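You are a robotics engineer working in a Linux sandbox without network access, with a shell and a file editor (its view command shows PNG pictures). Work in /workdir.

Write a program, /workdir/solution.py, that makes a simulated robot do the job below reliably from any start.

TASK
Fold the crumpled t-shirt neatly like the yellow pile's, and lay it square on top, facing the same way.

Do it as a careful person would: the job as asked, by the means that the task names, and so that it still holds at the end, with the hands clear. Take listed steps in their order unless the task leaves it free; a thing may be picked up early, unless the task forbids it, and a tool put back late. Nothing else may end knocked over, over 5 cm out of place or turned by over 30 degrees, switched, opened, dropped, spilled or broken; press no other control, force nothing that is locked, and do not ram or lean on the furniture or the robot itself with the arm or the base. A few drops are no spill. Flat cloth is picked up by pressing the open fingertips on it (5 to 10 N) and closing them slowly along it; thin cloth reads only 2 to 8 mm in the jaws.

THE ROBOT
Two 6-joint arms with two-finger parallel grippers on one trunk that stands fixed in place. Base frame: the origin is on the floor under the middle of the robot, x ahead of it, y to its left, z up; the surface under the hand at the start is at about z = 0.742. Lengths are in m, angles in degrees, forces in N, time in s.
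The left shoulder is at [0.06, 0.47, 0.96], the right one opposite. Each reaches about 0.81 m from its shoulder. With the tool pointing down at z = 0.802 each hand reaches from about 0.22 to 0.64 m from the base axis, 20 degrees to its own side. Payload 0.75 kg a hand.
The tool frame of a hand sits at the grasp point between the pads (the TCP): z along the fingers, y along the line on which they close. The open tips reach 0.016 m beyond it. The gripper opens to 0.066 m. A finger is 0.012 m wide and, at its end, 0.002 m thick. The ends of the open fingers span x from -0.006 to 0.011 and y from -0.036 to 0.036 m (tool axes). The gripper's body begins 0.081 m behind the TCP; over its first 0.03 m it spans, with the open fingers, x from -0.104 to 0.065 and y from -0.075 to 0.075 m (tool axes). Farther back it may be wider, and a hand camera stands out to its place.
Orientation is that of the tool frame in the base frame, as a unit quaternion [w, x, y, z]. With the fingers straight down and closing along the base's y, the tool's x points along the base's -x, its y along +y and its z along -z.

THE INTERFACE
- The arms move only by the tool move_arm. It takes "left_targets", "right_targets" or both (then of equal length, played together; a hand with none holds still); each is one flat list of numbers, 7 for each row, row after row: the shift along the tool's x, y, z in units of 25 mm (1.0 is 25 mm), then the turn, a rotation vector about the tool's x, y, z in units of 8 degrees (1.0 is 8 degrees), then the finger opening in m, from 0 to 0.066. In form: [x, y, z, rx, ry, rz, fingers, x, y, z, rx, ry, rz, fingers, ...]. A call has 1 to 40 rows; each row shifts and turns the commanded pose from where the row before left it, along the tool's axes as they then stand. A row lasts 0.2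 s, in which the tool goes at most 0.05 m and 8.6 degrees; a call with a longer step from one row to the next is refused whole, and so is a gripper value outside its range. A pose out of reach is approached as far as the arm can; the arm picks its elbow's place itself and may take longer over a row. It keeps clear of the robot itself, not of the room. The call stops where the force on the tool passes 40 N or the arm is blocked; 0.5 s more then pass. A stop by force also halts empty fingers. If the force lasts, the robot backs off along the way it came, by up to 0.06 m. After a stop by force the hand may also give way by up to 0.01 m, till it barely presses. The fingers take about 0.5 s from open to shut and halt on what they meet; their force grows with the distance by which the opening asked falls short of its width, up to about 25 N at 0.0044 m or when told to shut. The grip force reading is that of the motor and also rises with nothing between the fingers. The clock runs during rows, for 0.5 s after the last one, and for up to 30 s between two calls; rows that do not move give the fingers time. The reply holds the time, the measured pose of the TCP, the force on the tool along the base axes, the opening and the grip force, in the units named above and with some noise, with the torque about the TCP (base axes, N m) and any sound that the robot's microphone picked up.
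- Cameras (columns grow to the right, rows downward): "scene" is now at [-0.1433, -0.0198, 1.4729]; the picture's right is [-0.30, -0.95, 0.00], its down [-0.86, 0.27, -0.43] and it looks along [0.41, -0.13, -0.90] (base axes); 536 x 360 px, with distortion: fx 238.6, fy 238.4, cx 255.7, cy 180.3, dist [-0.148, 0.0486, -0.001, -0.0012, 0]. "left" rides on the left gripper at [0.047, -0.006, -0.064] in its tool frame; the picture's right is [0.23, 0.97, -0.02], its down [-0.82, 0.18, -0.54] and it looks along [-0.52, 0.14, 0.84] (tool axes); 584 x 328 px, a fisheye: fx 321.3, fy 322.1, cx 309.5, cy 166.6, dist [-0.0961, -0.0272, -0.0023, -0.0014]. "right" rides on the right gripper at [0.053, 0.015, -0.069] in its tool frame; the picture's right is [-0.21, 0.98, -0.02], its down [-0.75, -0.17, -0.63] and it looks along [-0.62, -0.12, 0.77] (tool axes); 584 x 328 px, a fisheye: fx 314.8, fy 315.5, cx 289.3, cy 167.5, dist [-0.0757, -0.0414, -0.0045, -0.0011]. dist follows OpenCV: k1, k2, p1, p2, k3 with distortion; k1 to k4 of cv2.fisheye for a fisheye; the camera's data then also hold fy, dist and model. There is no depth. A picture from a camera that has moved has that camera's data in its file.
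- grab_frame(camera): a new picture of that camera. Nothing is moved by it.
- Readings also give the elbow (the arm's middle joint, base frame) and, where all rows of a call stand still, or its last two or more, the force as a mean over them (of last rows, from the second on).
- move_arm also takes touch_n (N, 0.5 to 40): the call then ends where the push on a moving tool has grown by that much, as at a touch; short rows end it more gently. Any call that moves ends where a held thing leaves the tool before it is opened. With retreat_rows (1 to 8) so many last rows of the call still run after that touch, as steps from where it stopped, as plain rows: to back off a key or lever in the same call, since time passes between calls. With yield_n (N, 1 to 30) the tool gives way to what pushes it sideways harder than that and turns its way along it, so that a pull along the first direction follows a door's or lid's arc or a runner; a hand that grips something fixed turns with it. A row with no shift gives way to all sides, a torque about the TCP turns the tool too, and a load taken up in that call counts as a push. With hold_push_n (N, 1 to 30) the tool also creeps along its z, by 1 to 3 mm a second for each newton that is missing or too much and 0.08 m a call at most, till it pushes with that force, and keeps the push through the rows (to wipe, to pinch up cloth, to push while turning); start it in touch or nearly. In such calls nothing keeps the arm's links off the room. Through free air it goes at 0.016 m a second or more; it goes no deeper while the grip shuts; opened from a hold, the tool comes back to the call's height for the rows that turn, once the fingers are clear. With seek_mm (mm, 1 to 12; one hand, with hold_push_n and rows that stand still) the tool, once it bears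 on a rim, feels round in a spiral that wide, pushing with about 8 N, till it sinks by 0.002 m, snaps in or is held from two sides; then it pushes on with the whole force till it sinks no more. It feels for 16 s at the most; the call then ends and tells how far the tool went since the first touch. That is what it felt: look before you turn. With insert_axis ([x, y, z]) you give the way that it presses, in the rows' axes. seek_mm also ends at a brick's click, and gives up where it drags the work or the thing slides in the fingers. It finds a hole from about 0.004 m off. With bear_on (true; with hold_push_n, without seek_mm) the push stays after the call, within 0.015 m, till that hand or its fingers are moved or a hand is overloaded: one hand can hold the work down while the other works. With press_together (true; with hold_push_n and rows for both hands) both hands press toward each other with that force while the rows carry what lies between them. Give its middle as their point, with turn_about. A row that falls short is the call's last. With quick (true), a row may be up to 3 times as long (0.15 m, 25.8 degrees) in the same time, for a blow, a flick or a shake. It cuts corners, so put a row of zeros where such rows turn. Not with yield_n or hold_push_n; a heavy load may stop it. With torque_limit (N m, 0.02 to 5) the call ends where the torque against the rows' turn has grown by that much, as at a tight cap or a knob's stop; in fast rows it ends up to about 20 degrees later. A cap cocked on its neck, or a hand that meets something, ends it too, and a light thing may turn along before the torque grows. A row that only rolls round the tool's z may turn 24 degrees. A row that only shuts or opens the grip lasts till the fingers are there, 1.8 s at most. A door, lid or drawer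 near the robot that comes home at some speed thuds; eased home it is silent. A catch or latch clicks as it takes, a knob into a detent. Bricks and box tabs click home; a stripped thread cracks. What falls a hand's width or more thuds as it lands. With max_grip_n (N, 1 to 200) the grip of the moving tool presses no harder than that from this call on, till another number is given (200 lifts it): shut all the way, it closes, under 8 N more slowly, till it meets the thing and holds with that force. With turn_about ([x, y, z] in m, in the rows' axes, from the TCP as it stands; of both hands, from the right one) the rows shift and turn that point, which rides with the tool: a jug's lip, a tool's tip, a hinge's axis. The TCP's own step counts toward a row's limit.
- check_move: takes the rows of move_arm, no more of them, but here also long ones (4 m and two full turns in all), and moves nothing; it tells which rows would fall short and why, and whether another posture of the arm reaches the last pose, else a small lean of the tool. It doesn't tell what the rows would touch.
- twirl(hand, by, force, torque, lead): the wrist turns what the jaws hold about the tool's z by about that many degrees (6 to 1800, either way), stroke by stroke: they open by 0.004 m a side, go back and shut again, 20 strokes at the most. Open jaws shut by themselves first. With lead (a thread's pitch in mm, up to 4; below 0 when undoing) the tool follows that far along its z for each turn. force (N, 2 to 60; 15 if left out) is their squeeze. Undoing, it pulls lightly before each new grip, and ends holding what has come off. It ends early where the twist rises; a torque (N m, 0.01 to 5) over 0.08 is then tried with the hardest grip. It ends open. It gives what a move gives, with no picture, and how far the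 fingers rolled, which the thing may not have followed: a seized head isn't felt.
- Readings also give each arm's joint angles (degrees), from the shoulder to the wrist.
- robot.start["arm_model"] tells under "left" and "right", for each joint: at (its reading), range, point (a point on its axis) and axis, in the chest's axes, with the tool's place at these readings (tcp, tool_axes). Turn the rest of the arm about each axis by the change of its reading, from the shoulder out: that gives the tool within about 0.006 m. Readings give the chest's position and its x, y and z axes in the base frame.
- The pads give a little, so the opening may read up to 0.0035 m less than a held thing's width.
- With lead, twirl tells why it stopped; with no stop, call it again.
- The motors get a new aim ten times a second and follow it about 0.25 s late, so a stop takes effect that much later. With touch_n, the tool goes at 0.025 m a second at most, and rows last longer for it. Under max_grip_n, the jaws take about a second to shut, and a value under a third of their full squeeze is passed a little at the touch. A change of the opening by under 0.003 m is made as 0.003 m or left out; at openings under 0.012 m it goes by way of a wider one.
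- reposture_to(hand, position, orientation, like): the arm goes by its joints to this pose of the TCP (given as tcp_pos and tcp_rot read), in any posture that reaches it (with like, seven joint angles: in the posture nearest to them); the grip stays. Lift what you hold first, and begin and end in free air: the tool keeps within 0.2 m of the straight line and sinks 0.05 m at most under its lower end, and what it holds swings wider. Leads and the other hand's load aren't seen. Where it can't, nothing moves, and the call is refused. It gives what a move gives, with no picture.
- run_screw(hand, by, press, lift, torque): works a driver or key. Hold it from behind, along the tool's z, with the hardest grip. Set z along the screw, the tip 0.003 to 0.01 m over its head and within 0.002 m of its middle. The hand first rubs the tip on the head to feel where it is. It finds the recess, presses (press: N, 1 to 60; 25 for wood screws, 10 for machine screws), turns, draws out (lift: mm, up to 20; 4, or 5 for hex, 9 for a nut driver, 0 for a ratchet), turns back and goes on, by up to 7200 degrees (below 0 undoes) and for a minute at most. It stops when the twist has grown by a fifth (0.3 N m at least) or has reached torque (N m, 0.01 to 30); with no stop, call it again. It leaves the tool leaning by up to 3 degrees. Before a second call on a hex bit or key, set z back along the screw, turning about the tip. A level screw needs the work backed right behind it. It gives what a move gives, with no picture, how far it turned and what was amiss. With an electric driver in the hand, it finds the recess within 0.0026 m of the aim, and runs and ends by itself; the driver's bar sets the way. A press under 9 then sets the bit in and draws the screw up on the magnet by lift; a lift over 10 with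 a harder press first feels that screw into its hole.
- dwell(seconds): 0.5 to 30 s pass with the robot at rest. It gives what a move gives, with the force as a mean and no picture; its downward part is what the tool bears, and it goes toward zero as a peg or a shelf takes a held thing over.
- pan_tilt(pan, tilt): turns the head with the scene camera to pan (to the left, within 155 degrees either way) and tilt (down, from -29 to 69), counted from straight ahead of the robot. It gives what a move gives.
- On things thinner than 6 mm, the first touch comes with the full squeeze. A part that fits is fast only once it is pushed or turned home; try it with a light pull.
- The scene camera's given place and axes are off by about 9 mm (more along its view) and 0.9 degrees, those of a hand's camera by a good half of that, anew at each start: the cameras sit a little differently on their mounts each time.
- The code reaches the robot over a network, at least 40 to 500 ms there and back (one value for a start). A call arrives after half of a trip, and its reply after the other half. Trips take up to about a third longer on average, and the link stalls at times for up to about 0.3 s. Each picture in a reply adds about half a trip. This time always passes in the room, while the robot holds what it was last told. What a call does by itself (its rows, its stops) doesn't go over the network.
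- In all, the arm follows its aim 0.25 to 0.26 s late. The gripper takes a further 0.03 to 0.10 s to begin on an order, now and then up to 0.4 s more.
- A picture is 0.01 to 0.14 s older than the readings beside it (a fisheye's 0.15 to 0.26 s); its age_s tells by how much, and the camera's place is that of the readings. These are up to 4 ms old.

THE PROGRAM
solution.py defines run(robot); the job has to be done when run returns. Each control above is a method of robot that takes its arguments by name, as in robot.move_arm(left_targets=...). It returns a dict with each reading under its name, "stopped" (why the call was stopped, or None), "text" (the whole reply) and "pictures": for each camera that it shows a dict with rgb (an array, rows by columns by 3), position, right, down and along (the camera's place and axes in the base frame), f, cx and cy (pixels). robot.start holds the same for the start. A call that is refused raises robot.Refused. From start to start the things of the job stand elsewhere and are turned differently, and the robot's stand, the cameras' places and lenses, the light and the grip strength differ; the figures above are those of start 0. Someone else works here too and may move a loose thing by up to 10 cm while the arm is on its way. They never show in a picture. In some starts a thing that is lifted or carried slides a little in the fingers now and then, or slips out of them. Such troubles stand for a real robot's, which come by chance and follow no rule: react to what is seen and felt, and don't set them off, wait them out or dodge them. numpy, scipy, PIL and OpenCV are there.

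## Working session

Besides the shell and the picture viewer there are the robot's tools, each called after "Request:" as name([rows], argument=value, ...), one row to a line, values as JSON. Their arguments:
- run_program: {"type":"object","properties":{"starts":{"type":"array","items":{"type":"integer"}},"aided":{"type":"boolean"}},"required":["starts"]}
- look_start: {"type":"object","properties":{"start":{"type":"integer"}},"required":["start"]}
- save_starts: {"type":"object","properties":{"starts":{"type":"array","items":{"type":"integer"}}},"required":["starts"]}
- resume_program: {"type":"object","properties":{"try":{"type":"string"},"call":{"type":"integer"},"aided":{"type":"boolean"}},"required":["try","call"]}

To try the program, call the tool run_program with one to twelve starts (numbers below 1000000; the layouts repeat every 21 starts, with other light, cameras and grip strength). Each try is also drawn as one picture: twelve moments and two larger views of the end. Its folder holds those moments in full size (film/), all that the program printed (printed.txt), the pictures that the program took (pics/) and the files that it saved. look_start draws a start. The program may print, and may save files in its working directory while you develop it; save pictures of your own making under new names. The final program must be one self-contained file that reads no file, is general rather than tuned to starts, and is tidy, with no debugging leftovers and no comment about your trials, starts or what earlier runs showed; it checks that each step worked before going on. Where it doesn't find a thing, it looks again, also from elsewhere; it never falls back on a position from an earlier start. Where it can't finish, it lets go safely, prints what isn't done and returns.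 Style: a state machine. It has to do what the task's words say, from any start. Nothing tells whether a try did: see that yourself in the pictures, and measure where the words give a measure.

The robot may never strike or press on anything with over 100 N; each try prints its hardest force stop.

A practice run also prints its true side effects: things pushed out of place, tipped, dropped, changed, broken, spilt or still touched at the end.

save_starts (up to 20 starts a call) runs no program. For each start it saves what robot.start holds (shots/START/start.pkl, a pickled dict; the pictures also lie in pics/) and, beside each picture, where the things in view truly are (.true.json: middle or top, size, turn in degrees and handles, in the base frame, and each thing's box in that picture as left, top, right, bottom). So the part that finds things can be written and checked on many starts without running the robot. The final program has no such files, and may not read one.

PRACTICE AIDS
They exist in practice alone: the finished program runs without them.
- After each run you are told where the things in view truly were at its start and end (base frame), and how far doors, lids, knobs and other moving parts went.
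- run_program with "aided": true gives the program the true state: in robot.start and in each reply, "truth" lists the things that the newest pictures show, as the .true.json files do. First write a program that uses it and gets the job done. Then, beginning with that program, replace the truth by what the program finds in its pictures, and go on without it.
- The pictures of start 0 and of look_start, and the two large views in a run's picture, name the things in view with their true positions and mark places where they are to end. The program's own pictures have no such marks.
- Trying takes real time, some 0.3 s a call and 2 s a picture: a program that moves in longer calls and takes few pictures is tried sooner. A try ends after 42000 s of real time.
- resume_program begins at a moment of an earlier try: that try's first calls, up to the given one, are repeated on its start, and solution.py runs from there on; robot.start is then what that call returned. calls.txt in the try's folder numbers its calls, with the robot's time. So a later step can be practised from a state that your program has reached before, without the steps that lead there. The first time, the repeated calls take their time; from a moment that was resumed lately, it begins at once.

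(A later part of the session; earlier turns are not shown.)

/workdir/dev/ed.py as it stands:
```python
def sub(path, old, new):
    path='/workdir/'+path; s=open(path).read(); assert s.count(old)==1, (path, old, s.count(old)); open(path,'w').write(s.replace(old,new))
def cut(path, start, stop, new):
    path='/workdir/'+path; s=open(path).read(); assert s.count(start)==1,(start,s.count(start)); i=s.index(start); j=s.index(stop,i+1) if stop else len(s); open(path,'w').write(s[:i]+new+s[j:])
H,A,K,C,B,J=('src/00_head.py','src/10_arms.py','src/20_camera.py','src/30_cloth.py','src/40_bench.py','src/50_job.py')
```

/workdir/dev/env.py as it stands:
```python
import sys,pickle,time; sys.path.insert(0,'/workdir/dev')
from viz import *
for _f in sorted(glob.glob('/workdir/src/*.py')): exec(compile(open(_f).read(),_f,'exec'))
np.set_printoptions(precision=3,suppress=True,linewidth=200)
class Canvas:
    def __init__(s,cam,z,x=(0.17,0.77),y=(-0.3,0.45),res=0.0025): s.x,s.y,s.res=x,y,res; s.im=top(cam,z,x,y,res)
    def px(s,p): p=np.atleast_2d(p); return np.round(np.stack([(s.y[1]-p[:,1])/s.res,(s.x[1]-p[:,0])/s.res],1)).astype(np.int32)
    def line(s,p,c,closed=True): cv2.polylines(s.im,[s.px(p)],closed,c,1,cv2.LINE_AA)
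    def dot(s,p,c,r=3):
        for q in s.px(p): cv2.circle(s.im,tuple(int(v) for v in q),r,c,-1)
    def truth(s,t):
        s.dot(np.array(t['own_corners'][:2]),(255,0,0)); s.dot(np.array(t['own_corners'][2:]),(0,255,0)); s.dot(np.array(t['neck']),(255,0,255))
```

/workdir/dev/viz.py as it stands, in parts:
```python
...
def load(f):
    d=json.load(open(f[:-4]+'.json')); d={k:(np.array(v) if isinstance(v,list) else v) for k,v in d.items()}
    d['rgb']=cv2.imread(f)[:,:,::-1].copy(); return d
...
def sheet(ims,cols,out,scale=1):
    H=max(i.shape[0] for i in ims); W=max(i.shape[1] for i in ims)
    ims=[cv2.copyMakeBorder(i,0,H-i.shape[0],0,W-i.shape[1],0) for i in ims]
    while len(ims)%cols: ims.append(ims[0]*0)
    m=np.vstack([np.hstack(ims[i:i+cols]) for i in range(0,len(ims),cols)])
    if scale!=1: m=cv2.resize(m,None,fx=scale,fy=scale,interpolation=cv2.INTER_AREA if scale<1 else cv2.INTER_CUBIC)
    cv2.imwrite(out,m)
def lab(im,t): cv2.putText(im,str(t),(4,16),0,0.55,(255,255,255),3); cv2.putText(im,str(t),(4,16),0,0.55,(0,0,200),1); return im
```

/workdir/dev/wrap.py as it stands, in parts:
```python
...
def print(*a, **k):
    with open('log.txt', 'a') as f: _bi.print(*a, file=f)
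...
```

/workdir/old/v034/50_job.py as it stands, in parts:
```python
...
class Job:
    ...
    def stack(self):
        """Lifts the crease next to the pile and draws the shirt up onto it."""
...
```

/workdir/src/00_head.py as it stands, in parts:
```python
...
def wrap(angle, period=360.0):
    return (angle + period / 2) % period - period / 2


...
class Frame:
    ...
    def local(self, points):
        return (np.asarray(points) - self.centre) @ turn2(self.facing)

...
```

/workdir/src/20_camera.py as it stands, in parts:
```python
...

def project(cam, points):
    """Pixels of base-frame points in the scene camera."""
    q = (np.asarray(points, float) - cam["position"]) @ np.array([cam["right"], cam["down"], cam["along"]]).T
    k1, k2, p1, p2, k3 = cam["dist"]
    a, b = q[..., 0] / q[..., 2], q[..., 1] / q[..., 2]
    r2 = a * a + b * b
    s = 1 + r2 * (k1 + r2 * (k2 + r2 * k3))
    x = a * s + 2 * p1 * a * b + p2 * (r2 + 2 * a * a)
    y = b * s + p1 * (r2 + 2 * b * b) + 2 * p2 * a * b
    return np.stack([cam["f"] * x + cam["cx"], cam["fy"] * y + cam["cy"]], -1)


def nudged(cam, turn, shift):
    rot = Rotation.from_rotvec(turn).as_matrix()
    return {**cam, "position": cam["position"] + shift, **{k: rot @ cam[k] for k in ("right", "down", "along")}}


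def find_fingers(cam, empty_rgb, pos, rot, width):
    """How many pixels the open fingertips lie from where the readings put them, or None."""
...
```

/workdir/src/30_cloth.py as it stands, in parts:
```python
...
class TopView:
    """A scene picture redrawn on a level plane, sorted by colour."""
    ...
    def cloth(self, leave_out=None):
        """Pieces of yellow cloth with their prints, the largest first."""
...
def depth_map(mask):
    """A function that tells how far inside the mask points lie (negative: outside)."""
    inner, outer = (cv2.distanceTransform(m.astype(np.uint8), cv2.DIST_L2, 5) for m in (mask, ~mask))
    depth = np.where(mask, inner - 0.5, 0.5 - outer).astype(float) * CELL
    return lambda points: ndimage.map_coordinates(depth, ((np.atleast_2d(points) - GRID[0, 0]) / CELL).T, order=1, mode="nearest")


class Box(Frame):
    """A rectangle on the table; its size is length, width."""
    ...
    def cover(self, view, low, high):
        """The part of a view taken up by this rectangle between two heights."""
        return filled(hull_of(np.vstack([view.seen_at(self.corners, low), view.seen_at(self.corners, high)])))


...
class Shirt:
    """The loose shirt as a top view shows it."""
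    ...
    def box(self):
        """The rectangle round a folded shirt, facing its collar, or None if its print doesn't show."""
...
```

```bash
cd /workdir && d=$(ls -d */037_start2 2>/dev/null || ls -d 037_start2); echo $d; ls $d; tail -n 60 $d/log.txt | cut -c1-260; cat $d/printed.txt | tail -n 40 | cut -c1-200
```

```text
runs/037_start2
calls.txt
ev.pkl
film
film.png
log.txt
pics
printed.txt
solution.py
       l goal [  0.294   0.005   1.1   -11.455   0.   ] err [  2.  -1. -21.] F [0.6, -0.4, -0.9] M [-0.02, 0.0, 0.05] w 0.0062 10.4 J [62, 32, 0, 38, 1, 103, 50]
       r goal [  0.445  -0.017   1.1   -11.455   0.   ] err [ -2.   6. -22.] F [2.0, 2.6, 1.6] M [0.07, 0.04, 0.04] w 0.0038 5.8 J [50, 33, 0, 39, 0, 82, 62]
  #91 t=173.6 w=1850 rows=8  
       l goal [  0.261  -0.217   1.13  -11.455   0.   ] err [  7.   2. -15.] F [-0.6, 3.3, -0.5] M [-0.08, 0.02, 0.07] w 0.0062 10.4 J [72, 38, 0, 39, 2, 43, 60]
       r goal [  0.412  -0.24    1.13  -11.455   0.   ] err [  0.   9. -11.] F [2.3, 2.0, 1.2] M [-0.01, -0.02, 0.05] w 0.0038 5.2 J [34, 18, 0, 52, 0, 112, 45]
  #92 t=176.6 w=1920 rows=12  ['right hand out of reach, approached as far as the arm can: row 11 (row 11: the arm would meet the other arm; short by 0.011 m and 2.0 degrees)']
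       l goal [  0.3     0.045   0.952 -11.455   0.   ] err [ -6. -28.  -8.] F [1.3, -3.0, 1.2] M [0.07, -0.06, 0.04] w 0.0061 9.8 J [61, 34, 0, 60, 0, 88, 50]
       r goal [  0.451   0.022   0.952 -11.455   0.   ] err [ -8. -34.   1.] F [-3.3, -3.6, -2.5] M [0.05, -0.02, -0.02] w 0.0038 4.9 J [50, 45, 0, 38, 0, 86, 61]
  #93 t=179.1 w=1990 rows=9  
       l goal [  0.265  -0.192   0.81  -11.455   0.   ] err [ 8.  3. 11.] F [-0.6, 3.3, 0.9] M [-0.02, 0.04, 0.02] w 0.006 8.9 J [71, 59, 0, 42, 0, 49, 60]
       r goal [  0.416  -0.215   0.81  -11.455   0.   ] err [-2.  4. -4.] F [1.5, 1.4, -0.8] M [0.01, 0.01, 0.0] w 0.0038 5.2 J [36, 28, 0, 98, 1, 54, 47]
  #94 t=180.6 w=2025 rows=3  
       l goal [  0.254  -0.159   0.87  -11.455   0.   ] err [  6.   4. -10.] F [-0.1, -0.2, -1.1] M [0.02, -0.02, -0.01] w 0.03 0.0 J [71, 54, 0, 40, 0, 66, 60]
       r goal [  0.416  -0.215   0.88  -11.455   0.   ] err [-5.  1. -6.] F [0.1, -0.4, -1.0] M [-0.0, -0.02, -0.0] w 0.0298 0.1 J [36, 21, 0, 94, 0, 65, 47]
STATE inspect call 94 wall 2025
  #95 t=183.4 w=2030 rows=10 {'quick': True} 
       l goal [0.27 0.52 1.04 0.   0.  ] err [-2.  2. -6.] F [-2.0, 0.6, -1.3] M [-0.0, -0.03, -0.04] w 0.066 0.0 J [-17, -25, 0, 116, 2, 89, -17]
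  #96 t=185.6 w=2031 rows=7 {'quick': True} 
       r goal [   0.336   -0.12     1.01  -101.43   -38.   ] err [-2.  3. -0.] F [1.0, 1.4, 0.6] M [0.02, -0.06, 0.0] w 0.0658 0.0 J [42, -3, 0, 110, 31, 46, 126]
  #99 t=188.3 w=2034 rows=2 {'quick': True} 
       r goal [   0.405   -0.134    1.01  -101.43   -38.   ] err [-4.  1.  2.] F [-2.4, -0.8, -0.9] M [0.0, 0.02, 0.02] w 0.0658 0.0 J [33, 4, 0, 101, 35, 51, 118]
TOP raw 0.038 0.01 [[-111, -126], [85, -101], [81, 72], [-164, 36]]
  #102 t=191.6 w=2037 rows=5 {'quick': True} 
       r goal [  0.416  -0.206   0.85  -11.43    0.   ] err [-2.  4.  3.] F [0.9, 1.4, -0.1] M [-0.03, 0.01, -0.01] w 0.013 0.1 J [37, 24, 0, 94, 1, 61, 49]
  #103 t=193.9 w=2058 rows=7  
       r goal [  0.416  -0.206   0.85  -11.43    0.   ] err [-5.  1. -9.] F [0.4, -0.1, -1.1] M [0.0, -0.03, 0.02] w 0.0546 0.1 J [37, 25, 0, 95, 0, 60, 49]
  #104 t=195.0 w=2059 rows=2  
       r goal [  0.342  -0.191   0.85  -11.43    0.   ] err [ 2.  4. -4.] F [2.2, 1.0, -0.4] M [0.02, -0.02, -0.04] w 0.013 0.1 J [45, 18, 0, 106, 0, 56, 56]
  #105 t=197.4 w=2086 rows=7  
       r goal [  0.342  -0.191   0.85  -11.43    0.   ] err [-2. -1. -8.] F [1.0, -0.5, -1.6] M [-0.03, 0.02, -0.06] w 0.0549 0.1 J [45, 18, 0, 107, 0, 56, 56]
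  #106 t=198.5 w=2089 rows=2  
       r goal [  0.271  -0.176   0.85  -11.43    0.   ] err [-1.  3. -3.] F [1.8, 1.6, -0.5] M [0.01, 0.04, -0.01] w 0.0133 0.1 J [55, 12, 0, 115, 0, 53, 66]
  #107 t=200.8 w=2114 rows=7  
       r goal [  0.271  -0.176   0.85  -11.43    0.   ] err [-3.  1. -6.] F [0.1, -1.1, -1.4] M [-0.0, -0.06, -0.04] w 0.0549 0.0 J [55, 12, 0, 115, 0, 53, 66]
  #108 t=202.0 w=2116 rows=2 {'quick': True} 
       l goal [0.27 0.52 1.04 0.   0.  ] err [-2.  3. -6.] F [-0.9, -1.3, -2.0] M [0.01, 0.0, 0.01] w 0.066 0.1 J [-17, -25, 0, 116, 2, 90, -17]
  #109 t=204.2 w=2117 rows=7 {'quick': True} 
       r goal [   0.336   -0.12     1.01  -101.43   -38.   ] err [ 1. -0. -1.] F [0.9, 1.7, 0.5] M [0.0, -0.03, -0.06] w 0.0659 0.0 J [41, -4, 0, 110, 31, 46, 126]
  #112 t=206.8 w=2120 rows=2 {'quick': True} 
       r goal [   0.405   -0.134    1.01  -101.43   -38.   ] err [-6. -4.  2.] F [-1.0, -0.9, -0.3] M [0.07, -0.0, 0.02] w 0.0659 0.0 J [33, 3, 0, 102, 34, 51, 119]
TOP spread_ridge 0.035 0.009 [[-112, -124], [86, -100], [80, 74], [-167, 36]]
  #115 t=210.8 w=2124 rows=9 {'quick': True} 
       r goal [ 0.411 -0.156  0.855 78.57  25.   ] err [-0.  3.  5.] F [0.3, 0.6, 0.3] M [0.0, -0.04, 0.0] w 0.0499 0.1 J [35, 18, 0, 106, 28, 39, -63]
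  #116 t=213.0 w=2135 rows=7  
       r goal [ 0.393 -0.244  0.855 78.57  25.   ] err [-6.  3. -6.] F [-0.4, 0.8, -1.7] M [0.01, -0.03, -0.01] w 0.0499 0.0 J [24, 11, 0, 121, 35, 39, -80]
  #117 t=214.5 w=2136 rows=4  
       r goal [ 0.308 -0.135  0.855 78.57  25.   ] err [-4. -0. -2.] F [-0.2, -0.5, -0.7] M [0.01, 0.03, -0.02] w 0.0499 0.0 J [48, 9, 0, 122, 26, 30, -52]
  #118 t=216.6 w=2149 rows=7  
       r goal [ 0.29  -0.223  0.855 78.57  25.   ] err [-5.  2. -5.] F [-0.4, -0.2, -2.1] M [-0.04, 0.01, -0.01] w 0.0499 0.1 J [38, -2, 0, 138, 35, 29, -70]
  #119 t=217.7 w=2150 rows=2 {'quick': True} 
       l goal [0.27 0.52 1.04 0.   0.  ] err [-2.  3. -6.] F [-0.7, 0.1, -1.0] M [0.01, -0.02, -0.05] w 0.066 0.1 J [-17, -25, 0, 116, 2, 90, -17]
  #120 t=220.6 w=2152 rows=11 {'quick': True} 
       r goal [   0.336   -0.12     1.01  -101.43   -38.   ] err [-1.  0. -1.] F [1.1, 1.0, -0.2] M [0.04, 0.02, -0.01] w 0.0659 0.0 J [41, -4, 0, 110, 32, 46, 125]
  #123 t=223.2 w=2155 rows=2 {'quick': True} 
       r goal [   0.405   -0.134    1.01  -101.43   -38.   ] err [-6. -3. -1.] F [-0.8, -1.7, -0.3] M [0.06, -0.01, 0.02] w 0.0659 0.1 J [33, 3, 0, 102, 35, 51, 118]
TOP stroke_ridge 0.033 0.008 [[-167, 35], [-111, -127], [87, -101], [81, 71]]
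  #126 t=227.1 w=2158 rows=7 {'quick': True} 
       r goal [ 0.27 -0.6   1.06  0.    0.  ] err [-4.  0. -9.] F [1.3, -0.5, 0.6] M [0.01, 0.03, 0.07] w 0.0659 0.1 J [-34, -21, 0, 110, 2, 92, -33]
  picture 20 call #127 inspect/_bp2
BOX [ 0.321 -0.13 ] -1.3 [0.256 0.202] sun [ 0.049 -0.006] fill 0.857
```

```bash
cd /workdir && d=runs/037_start2; grep -n "STATE fold_onto_pile" $d/log.txt; awk '/STATE fold_onto_pile/{f=1} f{print} /#91 /{if(f)exit}' $d/log.txt | cut -c1-250; grep -h "would meet" runs/03[67]_start*/log.txt | cut -c1-250; RES=0.0006 COLS=2 python3 dev/res.py 037 2 0
```

```text
224:STATE fold_onto_pile call 85 wall 1506
STATE fold_onto_pile call 85 wall 1506
  pinch {'left': array([  0.322,   0.183,   0.74 , -68.743,   0.   ,   0.052,   0.   ]), 'right': array([  0.382,   0.049,   0.74 , -68.743, -26.   ,   0.052,   0.   ])} () {}
  #86 t=159.1 w=1508 rows=9 {'quick': True} 
       l goal [  0.322   0.183   0.84  -68.743   0.   ] err [-4.  7. -5.] F [-0.4, 1.8, 0.7] M [-0.07, 0.02, -0.02] w 0.0521 0.0 J [46, 17, 0, 110, 0, 54, -22]
       r goal [  0.382   0.049   0.84  -68.743 -26.   ] err [-5. -7. -9.] F [-2.5, -2.2, 0.4] M [0.05, 0.0, -0.06] w 0.0519 0.1 J [50, 49, 0, 59, 25, 63, 109]
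  #87 t=160.3 w=1512 rows=2  
       l goal [  0.322   0.183   0.77  -68.743   0.   ] err [ 0.  2. -2.] F [-0.4, 0.1, 0.6] M [0.03, 0.06, 0.0] w 0.0521 0.1 J [46, 26, 0, 111, 0, 43, -23]
       r goal [  0.382   0.049   0.77  -68.743 -26.   ] err [-2. -3. -4.] F [0.7, 0.1, 0.8] M [0.02, 0.01, -0.0] w 0.0519 0.0 J [50, 55, 0, 59, 28, 56, 105]
  #88 t=161.4 w=1528 rows=2  
       l goal [  0.319   0.183   0.745 -68.743   0.   ] err [2. 2. 0.] F [-0.4, 0.9, 6.7] M [0.21, 0.12, 0.06] w 0.0523 0.5 J [46, 29, 0, 112, 0, 39, -23]
       r goal [  0.382   0.049   0.747 -68.743 -26.   ] err [-2. -4. -4.] F [-1.7, -2.4, 4.1] M [-0.03, 0.01, 0.06] w 0.0517 0.1 J [50, 58, 0, 59, 28, 54, 104]
  #89 t=168.2 w=1729 rows=6 {'hold_push_n': 6} 
       l goal [  0.319   0.183   0.745 -68.743   0.   ] err [ 2.  2. -0.] F [-0.2, 0.4, 7.0] M [-0.05, -0.04, 0.0] w 0.0069 11.8 J [46, 29, 0, 112, 0, 39, -22]
       r goal [  0.382   0.049   0.747 -68.743 -26.   ] err [ 0.  1. -7.] F [-1.9, -3.7, 7.4] M [-0.03, -0.0, -0.0] w 0.0042 6.1 J [50, 58, 0, 58, 29, 54, 104]
  #90 t=171.3 w=1806 rows=12  
       l goal [  0.294   0.005   1.1   -11.455   0.   ] err [  2.  -1. -21.] F [0.6, -0.4, -0.9] M [-0.02, 0.0, 0.05] w 0.0062 10.4 J [62, 32, 0, 38, 1, 103, 50]
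       r goal [  0.445  -0.017   1.1   -11.455   0.   ] err [ -2.   6. -22.] F [2.0, 2.6, 1.6] M [0.07, 0.04, 0.04] w 0.0038 5.8 J [50, 33, 0, 39, 0, 82, 62]
  #91 t=173.6 w=1850 rows=8  
  #72 t=134.7 w=1399 rows=12  ['right hand out of reach, approached as far as the arm can: row 11 (row 11: the arm would meet the other arm; short by 0.01 m and 2.0 degrees)']
  #78 t=141.8 w=1576 rows=11  ['right hand out of reach, approached as far as the arm can: row 11 (row 11: the arm would meet the other arm; short by 0.012 m and 2.0 degrees)']
  #72 t=136.5 w=1664 rows=12  ['right hand out of reach, approached as far as the arm can: row 12 (row 12: the arm would meet the other arm; short by 0.021 m and 4.0 degrees)']
  #78 t=139.6 w=1709 rows=12  ['right hand out of reach, approached as far as the arm can: row 12 (row 12: the arm would meet the other arm; short by 0.018 m and 4.0 degrees)']
  #92 t=176.6 w=1920 rows=12  ['right hand out of reach, approached as far as the arm can: row 11 (row 11: the arm would meet the other arm; short by 0.011 m and 2.0 degrees)']
2 corners [[-167, 35], [-111, -127], [87, -101], [81, 71]] neck [ 0.09  -0.007] c [-0.046 -0.024] h 0.033 0.3
0 corners [[-113, -101], [91, -105], [100, 75], [-127, 57]] neck [0.107 0.002] c [-0.015 -0.014] h 0.032 0.29
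```

View /workdir/m1.png

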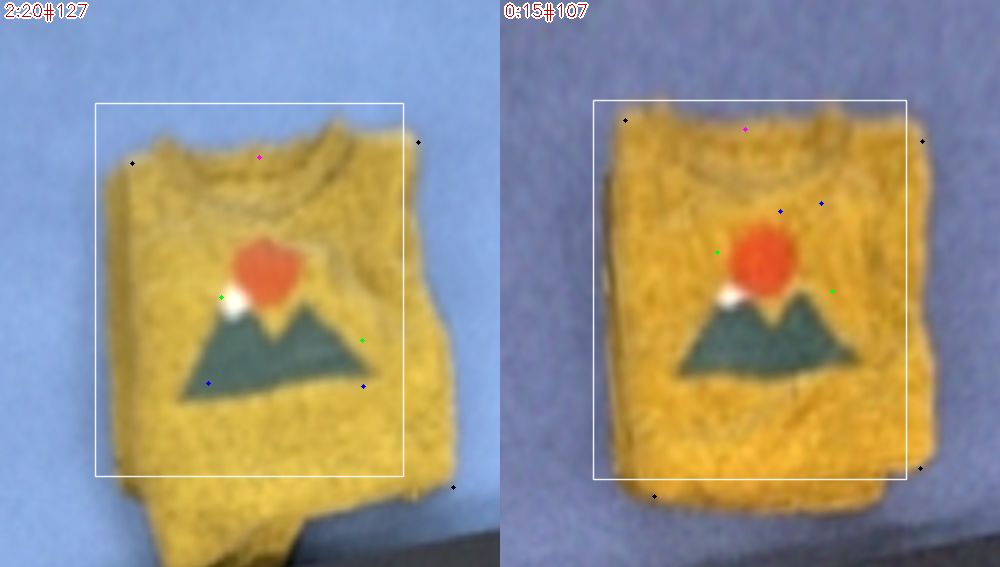

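```bash
cd /workdir; cat dev/mkstate.py; cat dev/close.py; cat dev/env.py
```

```text
# mkstate.py RUNDIR EVINDEX : writes dev/state.py with the bench state at that picture, prints the call number
import sys,pickle,base64
ev=pickle.load(open(f'/workdir/runs/{sys.argv[1]}/ev.pkl','rb'))
i=int(sys.argv[2]); e=ev[i] if i>=0 else [x for x in ev if x['kind']=='pic'][i]
d={k:e[k] for k in ('zt','ph','off','goal','sent','pile','n')}; d['cam']={k:v for k,v in e['cam'].items() if k!='rgb'}; d['memo']=e.get('memo')
open('/workdir/dev/state.py','w').write(f'''
import pickle as _p, base64 as _b
_ST = _p.loads(_b.b64decode({base64.b64encode(pickle.dumps(d))!r}))
def restore(b):
    s = _ST; b.cam, b.table_z, b.pile_height = s['cam'], s['zt'], s['ph']
    b.arms.offset, b.arms.goal, b.arms.sent = s['off'], {{h: np.r_[g, 0][:7] for h, g in s['goal'].items()}}, dict(s['sent'])
    b.pile = Box(*s['pile'][:2], s['pile'][2] * (FOLDED_SIZE if len(s['pile']) > 3 else 1)); b.robot.n = s['n']
def survey(self):
    restore(self.bench); self.surveyed = True
    for k, v in (_ST['memo'] or {{}}).items(): setattr(self, k, Box(*v[1:]) if isinstance(v, tuple) and v[:1] == ('Box',) else v)
    return getattr(self, globals().get('FIRST', 'assess'))
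Job.survey = survey
''')
print('call',e['n'],'pile',e['pile'])
def closeups(b, tag):
    p = b.pile; shots = []
    try:
        b.go({LEFT: [changed(b.arms.goal[LEFT], z=max(b.arms.goal[LEFT][2], b.table_z + 0.14)), changed(PARKED[LEFT])]}, **BRISK)
        for u in (-0.035, 0.035):
            b.go({RIGHT: [changed(b.arms.goal[RIGHT], z=b.table_z + 0.27), b.over(p.place([u, 0.0]), 0.27, p.facing - 90, -38, WIDE)]}, leeway=0.1, **BRISK)
            b.robot.dwell(seconds=0.5)
            shots.append(b.robot.grab_frame(camera='right')['pictures']['right'])
        t = truth_of(b, 'yellow souv')
        if t: print('TOP', tag, round(t[0]['top_z'] - b.table_z - 0.042, 3), round(t[0]['centre'][2] - b.table_z - 0.042, 3), np.round(p.local(np.array(t[0]['corners'])[:, :2]) * 1000).astype(int).tolist())
        note('stereo', tag=tag, shots=shots, pile=(p.centre, p.facing, p.size), zt=b.table_z, truth=b.robot.truth)
    except Setback as s: print('SETBACK closeup', s)
def spread_ridge(b):
    p = b.pile; H = PILE_HEIGHT
    for k, u in enumerate((0.06, -0.015, -0.088)):
        xy = p.place([u, -0.068])
        b.go({RIGHT: [b.over(xy, H + 0.07, p.facing, 0, 0.013)]}, **(BRISK if k == 0 else {}))
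        b.go({RIGHT: [b.over(xy, H + 0.016, p.facing, 0, 0.013)] + [b.over(xy, H + 0.016, p.facing, 0, w) for w in (0.013, 0.013, 0.055)] + [b.over(xy, H + 0.07, p.facing, 0, 0.055)]})
def stroke_ridge(b, h=0.028):
    p = b.pile; H = PILE_HEIGHT
    for k, u in enumerate((0.045, -0.06)):
        P = lambda v, z: b.over(p.place([u, v]), H + z, p.facing + 90, 25, 0.05)
        b.go({RIGHT: [P(-0.02, 0.075)]}, **(BRISK if k == 0 else {}))
        b.go({RIGHT: [P(-0.025, h), P(-0.105, h), P(-0.11, 0.075)]}, speed=0.14)
SMOOTH = []
_ins = Job.inspect
def inspect(self):
    b = self.bench; closeups(b, 'raw')
    for f in SMOOTH:
        try: f(b)
        except Setback as s: print('SETBACK smooth', s)
        closeups(b, f.__name__)
    _ins(self)
Job.inspect = inspect
import sys,pickle,time; sys.path.insert(0,'/workdir/dev')
from viz import *
for _f in sorted(glob.glob('/workdir/src/*.py')): exec(compile(open(_f).read(),_f,'exec'))
np.set_printoptions(precision=3,suppress=True,linewidth=200)
class Canvas:
    def __init__(s,cam,z,x=(0.17,0.77),y=(-0.3,0.45),res=0.0025): s.x,s.y,s.res=x,y,res; s.im=top(cam,z,x,y,res)
    def px(s,p): p=np.atleast_2d(p); return np.round(np.stack([(s.y[1]-p[:,1])/s.res,(s.x[1]-p[:,0])/s.res],1)).astype(np.int32)
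    def line(s,p,c,closed=True): cv2.polylines(s.im,[s.px(p)],closed,c,1,cv2.LINE_AA)
    def dot(s,p,c,r=3):
        for q in s.px(p): cv2.circle(s.im,tuple(int(v) for v in q),r,c,-1)
    def truth(s,t):
        s.dot(np.array(t['own_corners'][:2]),(255,0,0)); s.dot(np.array(t['own_corners'][2:]),(0,255,0)); s.dot(np.array(t['neck']),(255,0,255))
```

```bash
cd /workdir && cat dev/hm.py; grep -l "would meet" runs/03[67]_start*/log.txt; grep -H "TOP raw" runs/037_start*/log.txt; cat dev/mock.py
```

```text
# hm.py RUN tags starts : height maps from the stereo shots
import sys,re; sys.path.insert(0,'/workdir/dev')
from env import *
res=0.001; hu,hv=0.16,0.14
U,V=np.meshgrid(np.arange(hu,-hu,-res),np.arange(hv,-hv,-res),indexing='ij')
def fish(cam,P):
    q=(P-cam['position'])@np.array([cam['right'],cam['down'],cam['along']]).T; r=np.hypot(q[...,0],q[...,1])+1e-9; t=np.arctan2(r,q[...,2]); k=cam['dist']
    d=t*(1+k[0]*t**2+k[1]*t**4+k[2]*t**6+k[3]*t**8)/r
    return (cam['f']*d*q[...,0]+cam['cx']).astype(np.float32),(cam['fy']*d*q[...,1]+cam['cy']).astype(np.float32)
def hmap(e):
    F=Box(*e['pile']); XY=F.place(np.stack([U,V],-1)); a,b=e['shots']; z0=e['zt']+0.065
    a={**a,'position':np.array(a['position'])}; b={**b,'position':np.array(b['position'])}
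    def view(c,z,img): return cv2.remap(img,*fish(c,np.dstack([XY,np.full(U.shape,z)])),cv2.INTER_CUBIC)
    A,B=(view(c,z0,np.ascontiguousarray(c['rgb'][...,::-1])) for c in (a,b))
    def hp(I):
        g=np.log(I.astype(np.float32)[...,1:].sum(2)+10); g=cv2.GaussianBlur(g,(0,0),0.8)-cv2.GaussianBlur(g,(0,0),5); return g/np.sqrt(cv2.GaussianBlur(g*g,(0,0),4)+1e-5)
    f=A.astype(float); mask=(f[...,2]-f[...,0])/(f.sum(2)+15)>0.1; mask=ndimage.binary_fill_holes(blobs(mask,0)[0])
    ga,gb=hp(A),hp(B); inner=grown(mask,-5)
    def vol(dx): return np.array([cv2.GaussianBlur(ga*np.roll(gb,(-d,-dx),(0,1)),(0,0),4) for d in range(-22,23)])
    best=max(range(-12,13),key=lambda dx:vol(dx).max(0)[inner].mean()); C=np.max([vol(best+k) for k in (-1,0,1)],0)
    m=int(np.median(C.argmax(0)[inner])); lo=max(m-8,0); C=C[lo:m+9]; k=np.clip(C.argmax(0),1,len(C)-2); g=lambda o:np.take_along_axis(C,(k+o)[None],0)[0]
    d=k+np.clip((g(-1)-g(1))/(2*(g(-1)+g(1)-2*g(0))-1e-9),-.5,.5)
    base=(F.local(b['position'][:2])-F.local(a['position'][:2]))[0]
    h=cv2.medianBlur((d*res*(a['position'][2]-z0)/base).astype(np.float32),5); h-=np.median(h[inner])
    return A,h,mask,grown(mask,-12)
if __name__=='__main__':
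    run=sys.argv[1]; tags=sys.argv[2].split(','); ims=[]
    ds=sorted(glob.glob(f'runs/{run}_start*'),key=lambda d:int(d.split('start')[1]))
    if sys.argv[3:]: ds=[f'runs/{run}_start{s}' for s in sys.argv[3:]]
    for d in ds:
        for e in pickle.load(open(d+'/ev.pkl','rb')):
            if e['kind']=='stereo' and e['tag'] in tags:
                A,h,mask,inner=hmap(e); A=np.clip(A*(230/np.percentile(A,99)),0,255).astype(np.uint8)
                H=cv2.applyColorMap(np.clip(128+h/0.018*128,0,255).astype(np.uint8),cv2.COLORMAP_TURBO); H[~mask]=0
                lab(A,d.split('start')[1]+' '+e['tag']); ims+=[A,H]; print(d,e['tag'],'std',h[inner].std().round(4),np.percentile(h[inner],[5,95]))
    sheet(ims,int(os.environ.get('COLS',6)),'m2.png')
runs/036_start0/log.txt
runs/036_start15/log.txt
runs/037_start0/log.txt
runs/037_start15/log.txt
runs/037_start2/log.txt
runs/037_start0/log.txt:TOP raw 0.041 0.012 [[-109, -94], [91, -99], [100, 82], [-127, 59]]
runs/037_start1/log.txt:TOP raw 0.04 0.011 [[-101, -80], [93, -88], [89, 103], [-105, 88]]
runs/037_start11/log.txt:TOP raw 0.033 0.012 [[-105, -75], [82, -78], [89, 91], [-116, 81]]
runs/037_start12/log.txt:TOP raw 0.039 0.012 [[-111, 59], [-99, -100], [85, -94], [106, 81]]
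runs/037_start13/log.txt:TOP raw 0.043 0.014 [[-103, -82], [91, -90], [87, 87], [-121, 71]]
runs/037_start15/log.txt:TOP raw 0.051 0.014 [[-90, -75], [82, -74], [110, 88], [-112, 75]]
runs/037_start2/log.txt:TOP raw 0.038 0.01 [[-111, -126], [85, -101], [81, 72], [-164, 36]]
runs/037_start3/log.txt:TOP raw 0.036 0.012 [[-103, -76], [85, -87], [90, 101], [-117, 73]]
runs/037_start4/log.txt:TOP raw 0.038 0.011 [[-110, -89], [96, -88], [94, 88], [-108, 75]]
runs/037_start5/log.txt:TOP raw 0.036 0.011 [[-113, -87], [91, -99], [89, 93], [-115, 79]]
runs/037_start7/log.txt:TOP raw 0.042 0.014 [[-114, -77], [109, -55], [98, 100], [-120, 65]]
runs/037_start8/log.txt:TOP raw 0.036 0.01 [[-109, -93], [89, -76], [94, 101], [-114, 82]]
# mock.py RUN:ev ... : runs solution.py's Job on a kinematic stand-in that shows these pictures in turn
import sys,pickle,os,numpy as np
from scipy.spatial.transform import Rotation
os.makedirs('/tmp/mock',exist_ok=True)
pics=[pickle.load(open(f'/workdir/runs/{a.split(":")[0].replace("_","_start")}/ev.pkl','rb'))[int(a.split(':')[1])] for a in sys.argv[1:]]
G={}; exec(compile(open('/workdir/solution.py').read(),'/workdir/solution.py','exec'),G); os.chdir('/tmp/mock')
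if os.path.exists('log.txt'): os.remove('log.txt')
class R:
    class Refused(Exception): pass
    start=pickle.load(open('/workdir/shots/0/start.pkl','rb'))
    def __init__(s): s.r={k:v for k,v in s.start.items() if k!='pictures'}; s.r.update(stopped=None,text=''); s.i=0
    def move_arm(s,**k):
        for h in ('left','right'):
            if h+'_targets' not in k: continue
            w,x,y,z=s.r[h+'_tcp_rot']; rot=Rotation.from_quat([x,y,z,w]); p=np.array(s.r[h+'_tcp_pos']); rows=np.reshape(k[h+'_targets'],(-1,7))
            for row in rows:
                q=3 if k.get('quick') else 1
                assert np.linalg.norm(row[:3])*0.025<=0.05*q and np.linalg.norm(row[3:6])*8<=8.6*q and 0<=row[6]<=0.066
                p=p+rot.apply(row[:3]*0.025); rot=rot*Rotation.from_rotvec(row[3:6]*8,degrees=True)
            x,y,z,w=rot.as_quat(); s.r.update({h+'_tcp_pos':p,h+'_tcp_rot':[w,x,y,z],h+'_gripper_width':max(row[6],0.004)})
        s.r['t']=round(s.r['t']+0.2*len(rows)+0.6,1); return dict(s.r)
    def grab_frame(s,camera):
        s.i+=1; return dict(s.r,pictures={'scene':pics[s.i-1]['cam']})
    def pan_tilt(s,**k): return dict(s.r)
e=pics[0]
def survey(self):
    b=self.bench; b.cam,b.table_z,b.pile_height=e['cam'],e['zt'],e['ph']; self.surveyed=True; return self.assess
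G['Job'].survey=survey
G['run'](R()); print(open('log.txt').read())
```

```bash
cd /workdir && mkdir -p old/v037 && cp src/*.py old/v037/ && python3 - <<'E'
import sys; sys.path.insert(0,'dev')
from ed import *
cut(K,'def project(cam, points):','def nudged','''def project(cam, points):
    """Pixels of base-frame points."""
    q = (np.asarray(points, float) - cam["position"]) @ np.array([cam["right"], cam["down"], cam["along"]]).T
    a, b = np.moveaxis(q[..., :2] / np.maximum(q[..., 2:], 1e-3), -1, 0)
    r2 = a * a + b * b + 1e-12
    if cam["model"] == "fisheye":
        angle = np.arctan(np.sqrt(r2))
        s = np.where(r2 < 5, angle * np.polyval([*cam["dist"][::-1], 1], angle ** 2) / np.sqrt(r2), 1)
        x, y = a * s, b * s
    else:
        k1, k2, p1, p2, k3 = cam["dist"]
        s = 1 + r2 * (k1 + r2 * (k2 + r2 * k3))
        x = a * s + 2 * p1 * a * b + p2 * (r2 + 2 * a * a)
        y = b * s + p1 * (r2 + 2 * b * b) + 2 * p2 * a * b
    return np.stack([cam["f"] * x + cam["cx"], cam["fy"] * y + cam["cy"]], -1)


''')
E
cat > dev/t15.py <<'E'
import sys; sys.path.insert(0,'/workdir/dev')
from env import *
ims=[]
for run in sys.argv[1:]:
  for d in sorted(glob.glob(f'runs/{run}_start*'),key=lambda d:int(d.split('start')[1])):
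    ev=pickle.load(open(d+'/ev.pkl','rb')); s=d.split('start')[1]
    st=[e for e in ev if e['kind']=='stereo']
    for e in ev:
        if e['kind']=='stereo' and (e['tag']=='raw' or e is st[-1]):
            P=Box(*e['pile']); t=[t for t in e['truth'] if 'own_corners' in t][0]; out=[]
            for c in e['shots']:
                if not ims: print({k:v for k,v in c.items() if k!='rgb'})
                v=TopView(c,e['zt']+0.06); sh=max((Shirt(v,p) for p in v.cloth()),key=lambda s:s.depth(P.centre)[0]); b=sh.box()
                if b is None: out.append('none'); continue
                L=b.local(sh.outline); ext=L.max(0)-L.min(0)
                out.append(f'ext {np.round((ext-P.size)*1000)} box {np.round((b.size-P.size)*1000)} fill {sh.area/b.size.prod():.2f} sun {np.round(b.local(sh.sun.centre)*1000)} {wrap(sh.sun.facing-b.facing):.0f}')
            print(s,e['tag'][:6],*out,np.round(P.local(np.array(t['corners'])[:,:2])*1000).astype(int).tolist())
            if e['tag']=='raw':
                C_=Canvas.__new__(Canvas); im=np.ascontiguousarray(c['rgb'][...,::-1]); uv=project(c,np.c_[sh.outline,np.full(len(sh.outline),v.z)]); cv2.polylines(im,[uv.round().astype(np.int32)],True,(0,0,255)); lab(im,s); ims.append(im)
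        if e['kind']=='pic' and 'inspect' in e['who']:
            P=Box(*e['pile']); v=TopView(e['cam'],e['zt']+0.068); sh=max((Shirt(v,p) for p in v.cloth()),key=lambda s:s.depth(P.centre)[0]); b=sh.box()
            t=[t for t in e['truth'] if 'own_corners' in t][0]
            over=-depth_map(P.cover(v,e['zt'],e['zt']+0.06))(sh.outline).min()
            print(s,'SCENE',e['cam'].get('model'),'over',round(over*1000),'sun',np.round(P.local(sh.sun.centre)*1000),round(sh.sun.facing-P.facing),round(b.facing-P.facing),P.size,np.round(P.local(np.array(t['corners'])[:,:2])*1000).astype(int).tolist())
if ims: sheet(ims,3,'m1.png')
E
python3 dev/t15.py 036 037
```

```text
0 SCENE radial over 4 sun [ 5. 14.] 3 -3 [0.229 0.189] [[-97, -82], [87, -99], [101, 80], [-109, 68]]
1 SCENE radial over 6 sun [-10.   1.] -3 1 [0.225 0.186] [[-103, -63], [111, -92], [110, 79], [-108, 88]]
3 SCENE radial over 2 sun [-13.  -4.] -10 -1 [0.225 0.186] [[-109, -74], [80, -96], [109, 81], [-107, 80]]
4 SCENE radial over 18 sun [-16.  -3.] 0 -1 [0.224 0.185] [[-113, -78], [104, -94], [97, 100], [-123, 90]]
5 SCENE radial over 1 sun [-16.   0.] -11 -2 [0.222 0.184] [[-112, -77], [102, -89], [102, 76], [-107, 88]]
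7 SCENE radial over 11 sun [0. 3.] -1 1 [0.224 0.185] [[-109, -77], [100, -97], [85, 101], [-103, 88]]
8 SCENE radial over 11 sun [-8. -8.] -6 0 [0.227 0.188] [[-109, -88], [92, -98], [78, 94], [-115, 88]]
11 SCENE radial over 9 sun [-19.   1.] -3 -3 [0.226 0.187] [[-108, -72], [74, -106], [111, 76], [-118, 91]]
13 SCENE radial over 11 sun [-16.   1.] 3 -1 [0.224 0.185] [[-104, -76], [104, -95], [103, 90], [-120, 89]]
15 SCENE radial over 1 sun [15. 11.] -6 -1 [0.225 0.186] [[-95, -75], [78, -95], [104, 92], [-108, 84]]
19 SCENE radial over 14 sun [-8. -5.] 1 -3 [0.227 0.187] [[-107, -85], [86, -112], [78, 91], [-120, 74]]
{'position': array([ 0.342, -0.133,  1.109]), 'right': array([ 0.923, -0.365, -0.121]), 'down': array([-0.363, -0.931,  0.035]), 'along': array([-0.126,  0.011, -0.992]), 'f': 314.8, 'cx': 289.3, 'cy': 167.5, 'fy': 315.5, 'dist': array([-0.076, -0.041, -0.004, -0.001]), 'model': 'fisheye', 'age_s': 0.201}
{'position': array([ 0.405, -0.151,  1.111]), 'right': array([ 0.922, -0.368, -0.122]), 'down': array([-0.366, -0.93 ,  0.034]), 'along': array([-0.127,  0.013, -0.992]), 'f': 314.8, 'cx': 289.3, 'cy': 167.5, 'fy': 315.5, 'dist': array([-0.076, -0.041, -0.004, -0.001]), 'model': 'fisheye', 'age_s': 0.199}
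0 raw ext [21.  0.] box [14. -2.] fill 0.84 sun [-13.  -9.] -19 ext [15.  0.] box [ 9. -3.] fill 0.90 sun [ 9. 12.] -5 [[-109, -94], [91, -99], [100, 82], [-127, 59]]
0 stroke ext [22.  8.] box [14.  5.] fill 0.83 sun [-12.  -4.] -4 ext [17.  1.] box [ 9. -1.] fill 0.91 sun [7. 6.] -3 [[-113, -101], [91, -105], [100, 75], [-127, 57]]
0 SCENE radial over 14 sun [ 8. -8.] -1 0 [0.229 0.189] [[-113, -101], [91, -105], [100, 75], [-127, 57]]
1 raw ext [ -4. -24.] box [-12. -26.] fill 0.94 sun [ 14. -19.] -11 ext [14. 15.] box [ 8. 13.] fill 0.90 sun [10. -0.] -12 [[-101, -80], [93, -88], [89, 103], [-105, 88]]
1 spread ext [-15. -37.] box [-18. -39.] fill 0.94 sun [ 11. -49.] -20 none [[-98, -123], [102, -109], [92, 80], [-106, 64]]
1 SCENE radial over 27 sun [  1. -43.] -4 4 [0.225 0.186] [[-98, -123], [102, -109], [92, 80], [-106, 64]]
2 raw ext [ 30. -78.] box [ 22. -82.] fill 0.69 sun [-17.  39.] 27 ext [23.  5.] box [15.  4.] fill 0.91 sun [7. 9.] -5 [[-111, -126], [85, -101], [81, 72], [-164, 36]]
2 stroke ext [ 29. -76.] box [ 22. -81.] fill 0.69 sun [-17.  39.] 26 ext [20.  5.] box [15.  4.] fill 0.91 sun [5. 7.] -6 [[-167, 35], [-111, -127], [87, -101], [81, 71]]
2 SCENE radial over 36 sun [ 1. -9.] 0 10 [0.225 0.186] [[-167, 35], [-111, -127], [87, -101], [81, 71]]
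3 raw ext [21.  5.] box [12.  2.] fill 0.89 sun [15.  7.] -7 ext [39. 12.] box [30.  8.] fill 0.85 sun [12.  6.] -12 [[-103, -76], [85, -87], [90, 101], [-117, 73]]
3 stroke ext [ 3. 21.] box [-2. 18.] fill 0.91 sun [ 13. -57.] -13 ext [24. 30.] box [20. 26.] fill 0.83 sun [  5. -60.] -19 [[-98, -121], [124, -101], [73, 57], [-117, 25]]
3 SCENE radial over 29 sun [ -0. -74.] -12 4 [0.226 0.187] [[-98, -121], [124, -101], [73, 57], [-117, 25]]
4 raw ext [-4. 16.] box [-10.  13.] fill 0.86 sun [7. 3.] -3 ext [ 6. -6.] box [-1. -9.] fill 0.79 sun [ 3. -8.] -6 [[-110, -89], [96, -88], [94, 88], [-108, 75]]
4 spread ext [-4. 19.] box [-11.  15.] fill 0.87 sun [ 7. -5.] -4 ext [  7. -14.] box [  0. -18.] fill 0.79 sun [  4. -22.] -11 [[-112, -108], [98, -97], [97, 76], [-113, 60]]
4 SCENE radial over 21 sun [ -6. -18.] -3 1 [0.223 0.184] [[-112, -108], [98, -97], [97, 76], [-113, 60]]
5 raw ext [ 1. 11.] box [-2.  9.] fill 0.95 sun [12.  2.] -9 ext [20. 13.] box [14. 11.] fill 0.94 sun [6. 1.] -10 [[-113, -87], [91, -99], [89, 93], [-115, 79]]
5 stroke ext [-0. 14.] box [-3. 13.] fill 0.95 sun [10. -4.] -9 ext [19. 17.] box [15. 16.] fill 0.94 sun [ 3. -3.] -9 [[-113, -100], [90, -104], [90, 84], [-115, 75]]
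5 SCENE radial over 19 sun [ -6. -18.] -10 0 [0.222 0.183] [[-113, -100], [90, -104], [90, 84], [-115, 75]]
7 raw ext [12. -2.] box [ 7. -5.] fill 0.87 sun [14.  1.] -14 ext [25.  5.] box [18.  3.] fill 0.92 sun [10.  7.] -17 [[-114, -77], [109, -55], [98, 100], [-120, 65]]
7 spread ext [ 14. -22.] box [  9. -25.] fill 0.87 sun [ 13. -24.] -11 ext [ 28. -50.] box [ 22. -54.] fill 0.78 sun [ 15. -41.] -26 [[-114, -104], [90, -101], [100, 79], [-116, 58]]
7 SCENE radial over 17 sun [  4. -19.] -12 0 [0.225 0.186] [[-114, -104], [90, -101], [100, 79], [-116, 58]]
8 raw ext [ 8. 11.] box [0. 9.] fill 0.92 sun [8. 7.] -5 ext [15.  9.] box [8. 6.] fill 0.90 sun [5. 6.] -7 [[-109, -93], [89, -76], [94, 101], [-114, 82]]
8 stroke ext [ 0. 14.] box [-5. 13.] fill 0.92 sun [ 10. -14.] -9 ext [16. 13.] box [ 9. 11.] fill 0.87 sun [  5. -11.] -9 [[-118, -106], [114, -86], [90, 81], [-109, 62]]
8 SCENE radial over 23 sun [  3. -32.] -15 0 [0.227 0.188] [[-118, -106], [114, -86], [90, 81], [-109, 62]]
11 raw ext [15. -6.] box [ 9. -8.] fill 0.88 sun [9. 8.] -4 ext [23. -1.] box [16. -3.] fill 0.89 sun [3. 9.] -8 [[-105, -75], [82, -78], [89, 91], [-116, 81]]
11 stroke ext [12.  2.] box [3. 0.] fill 0.88 sun [  8. -23.] -3 ext [19.  8.] box [14.  6.] fill 0.90 sun [  1. -24.] -7 [[-105, -104], [92, -100], [95, 61], [-115, 55]]
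11 SCENE radial over 14 sun [ -4. -34.] -4 1 [0.226 0.186] [[-105, -104], [92, -100], [95, 61], [-115, 55]]
12 raw ext [ 4. 17.] box [-3. 15.] fill 0.93 sun [13.  3.] -6 ext [12. 19.] box [ 3. 17.] fill 0.91 sun [10.  3.] -6 [[-111, 59], [-99, -100], [85, -94], [106, 81]]
12 stroke ext [-6. 19.] box [-9. 16.] fill 0.93 sun [ 14. -34.] -5 ext [ 6. 19.] box [-0. 17.] fill 0.90 sun [  6. -35.] -9 [[-107, -126], [87, -127], [101, 61], [-87, 53]]
12 SCENE radial over 27 sun [ -1. -52.] -2 2 [0.222 0.184] [[-107, -126], [87, -127], [101, 61], [-87, 53]]
13 raw ext [21.  9.] box [14.  6.] fill 0.85 sun [16.  5.] -1 ext [35.  3.] box [32.  1.] fill 0.85 sun [12.  0.] -2 [[-103, -82], [91, -90], [87, 87], [-121, 71]]
13 spread ext [-4. 19.] box [-9. 17.] fill 0.88 sun [ 17. -61.] -14 none [[-110, -135], [96, -143], [82, 36], [-114, 27]]
13 SCENE radial over 37 sun [ -2. -82.] 0 4 [0.224 0.186] [[-110, -135], [96, -143], [82, 36], [-114, 27]]
15 raw ext [  0. -10.] box [ -4. -11.] fill 0.85 sun [ -6. -15.] -28 ext [  4. -11.] box [ -0. -12.] fill 0.91 sun [ 4. 17.] -6 [[-90, -75], [82, -74], [110, 88], [-112, 75]]
15 stroke ext [ 4. -7.] box [ -1. -10.] fill 0.83 sun [-5. -8.] -13 ext [  7. -11.] box [  1. -14.] fill 0.92 sun [1. 9.] -6 [[-91, -82], [80, -85], [106, 84], [-113, 68]]
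15 SCENE radial over -1 sun [8. 4.] -1 -1 [0.225 0.186] [[-91, -82], [80, -85], [106, 84], [-113, 68]]
```

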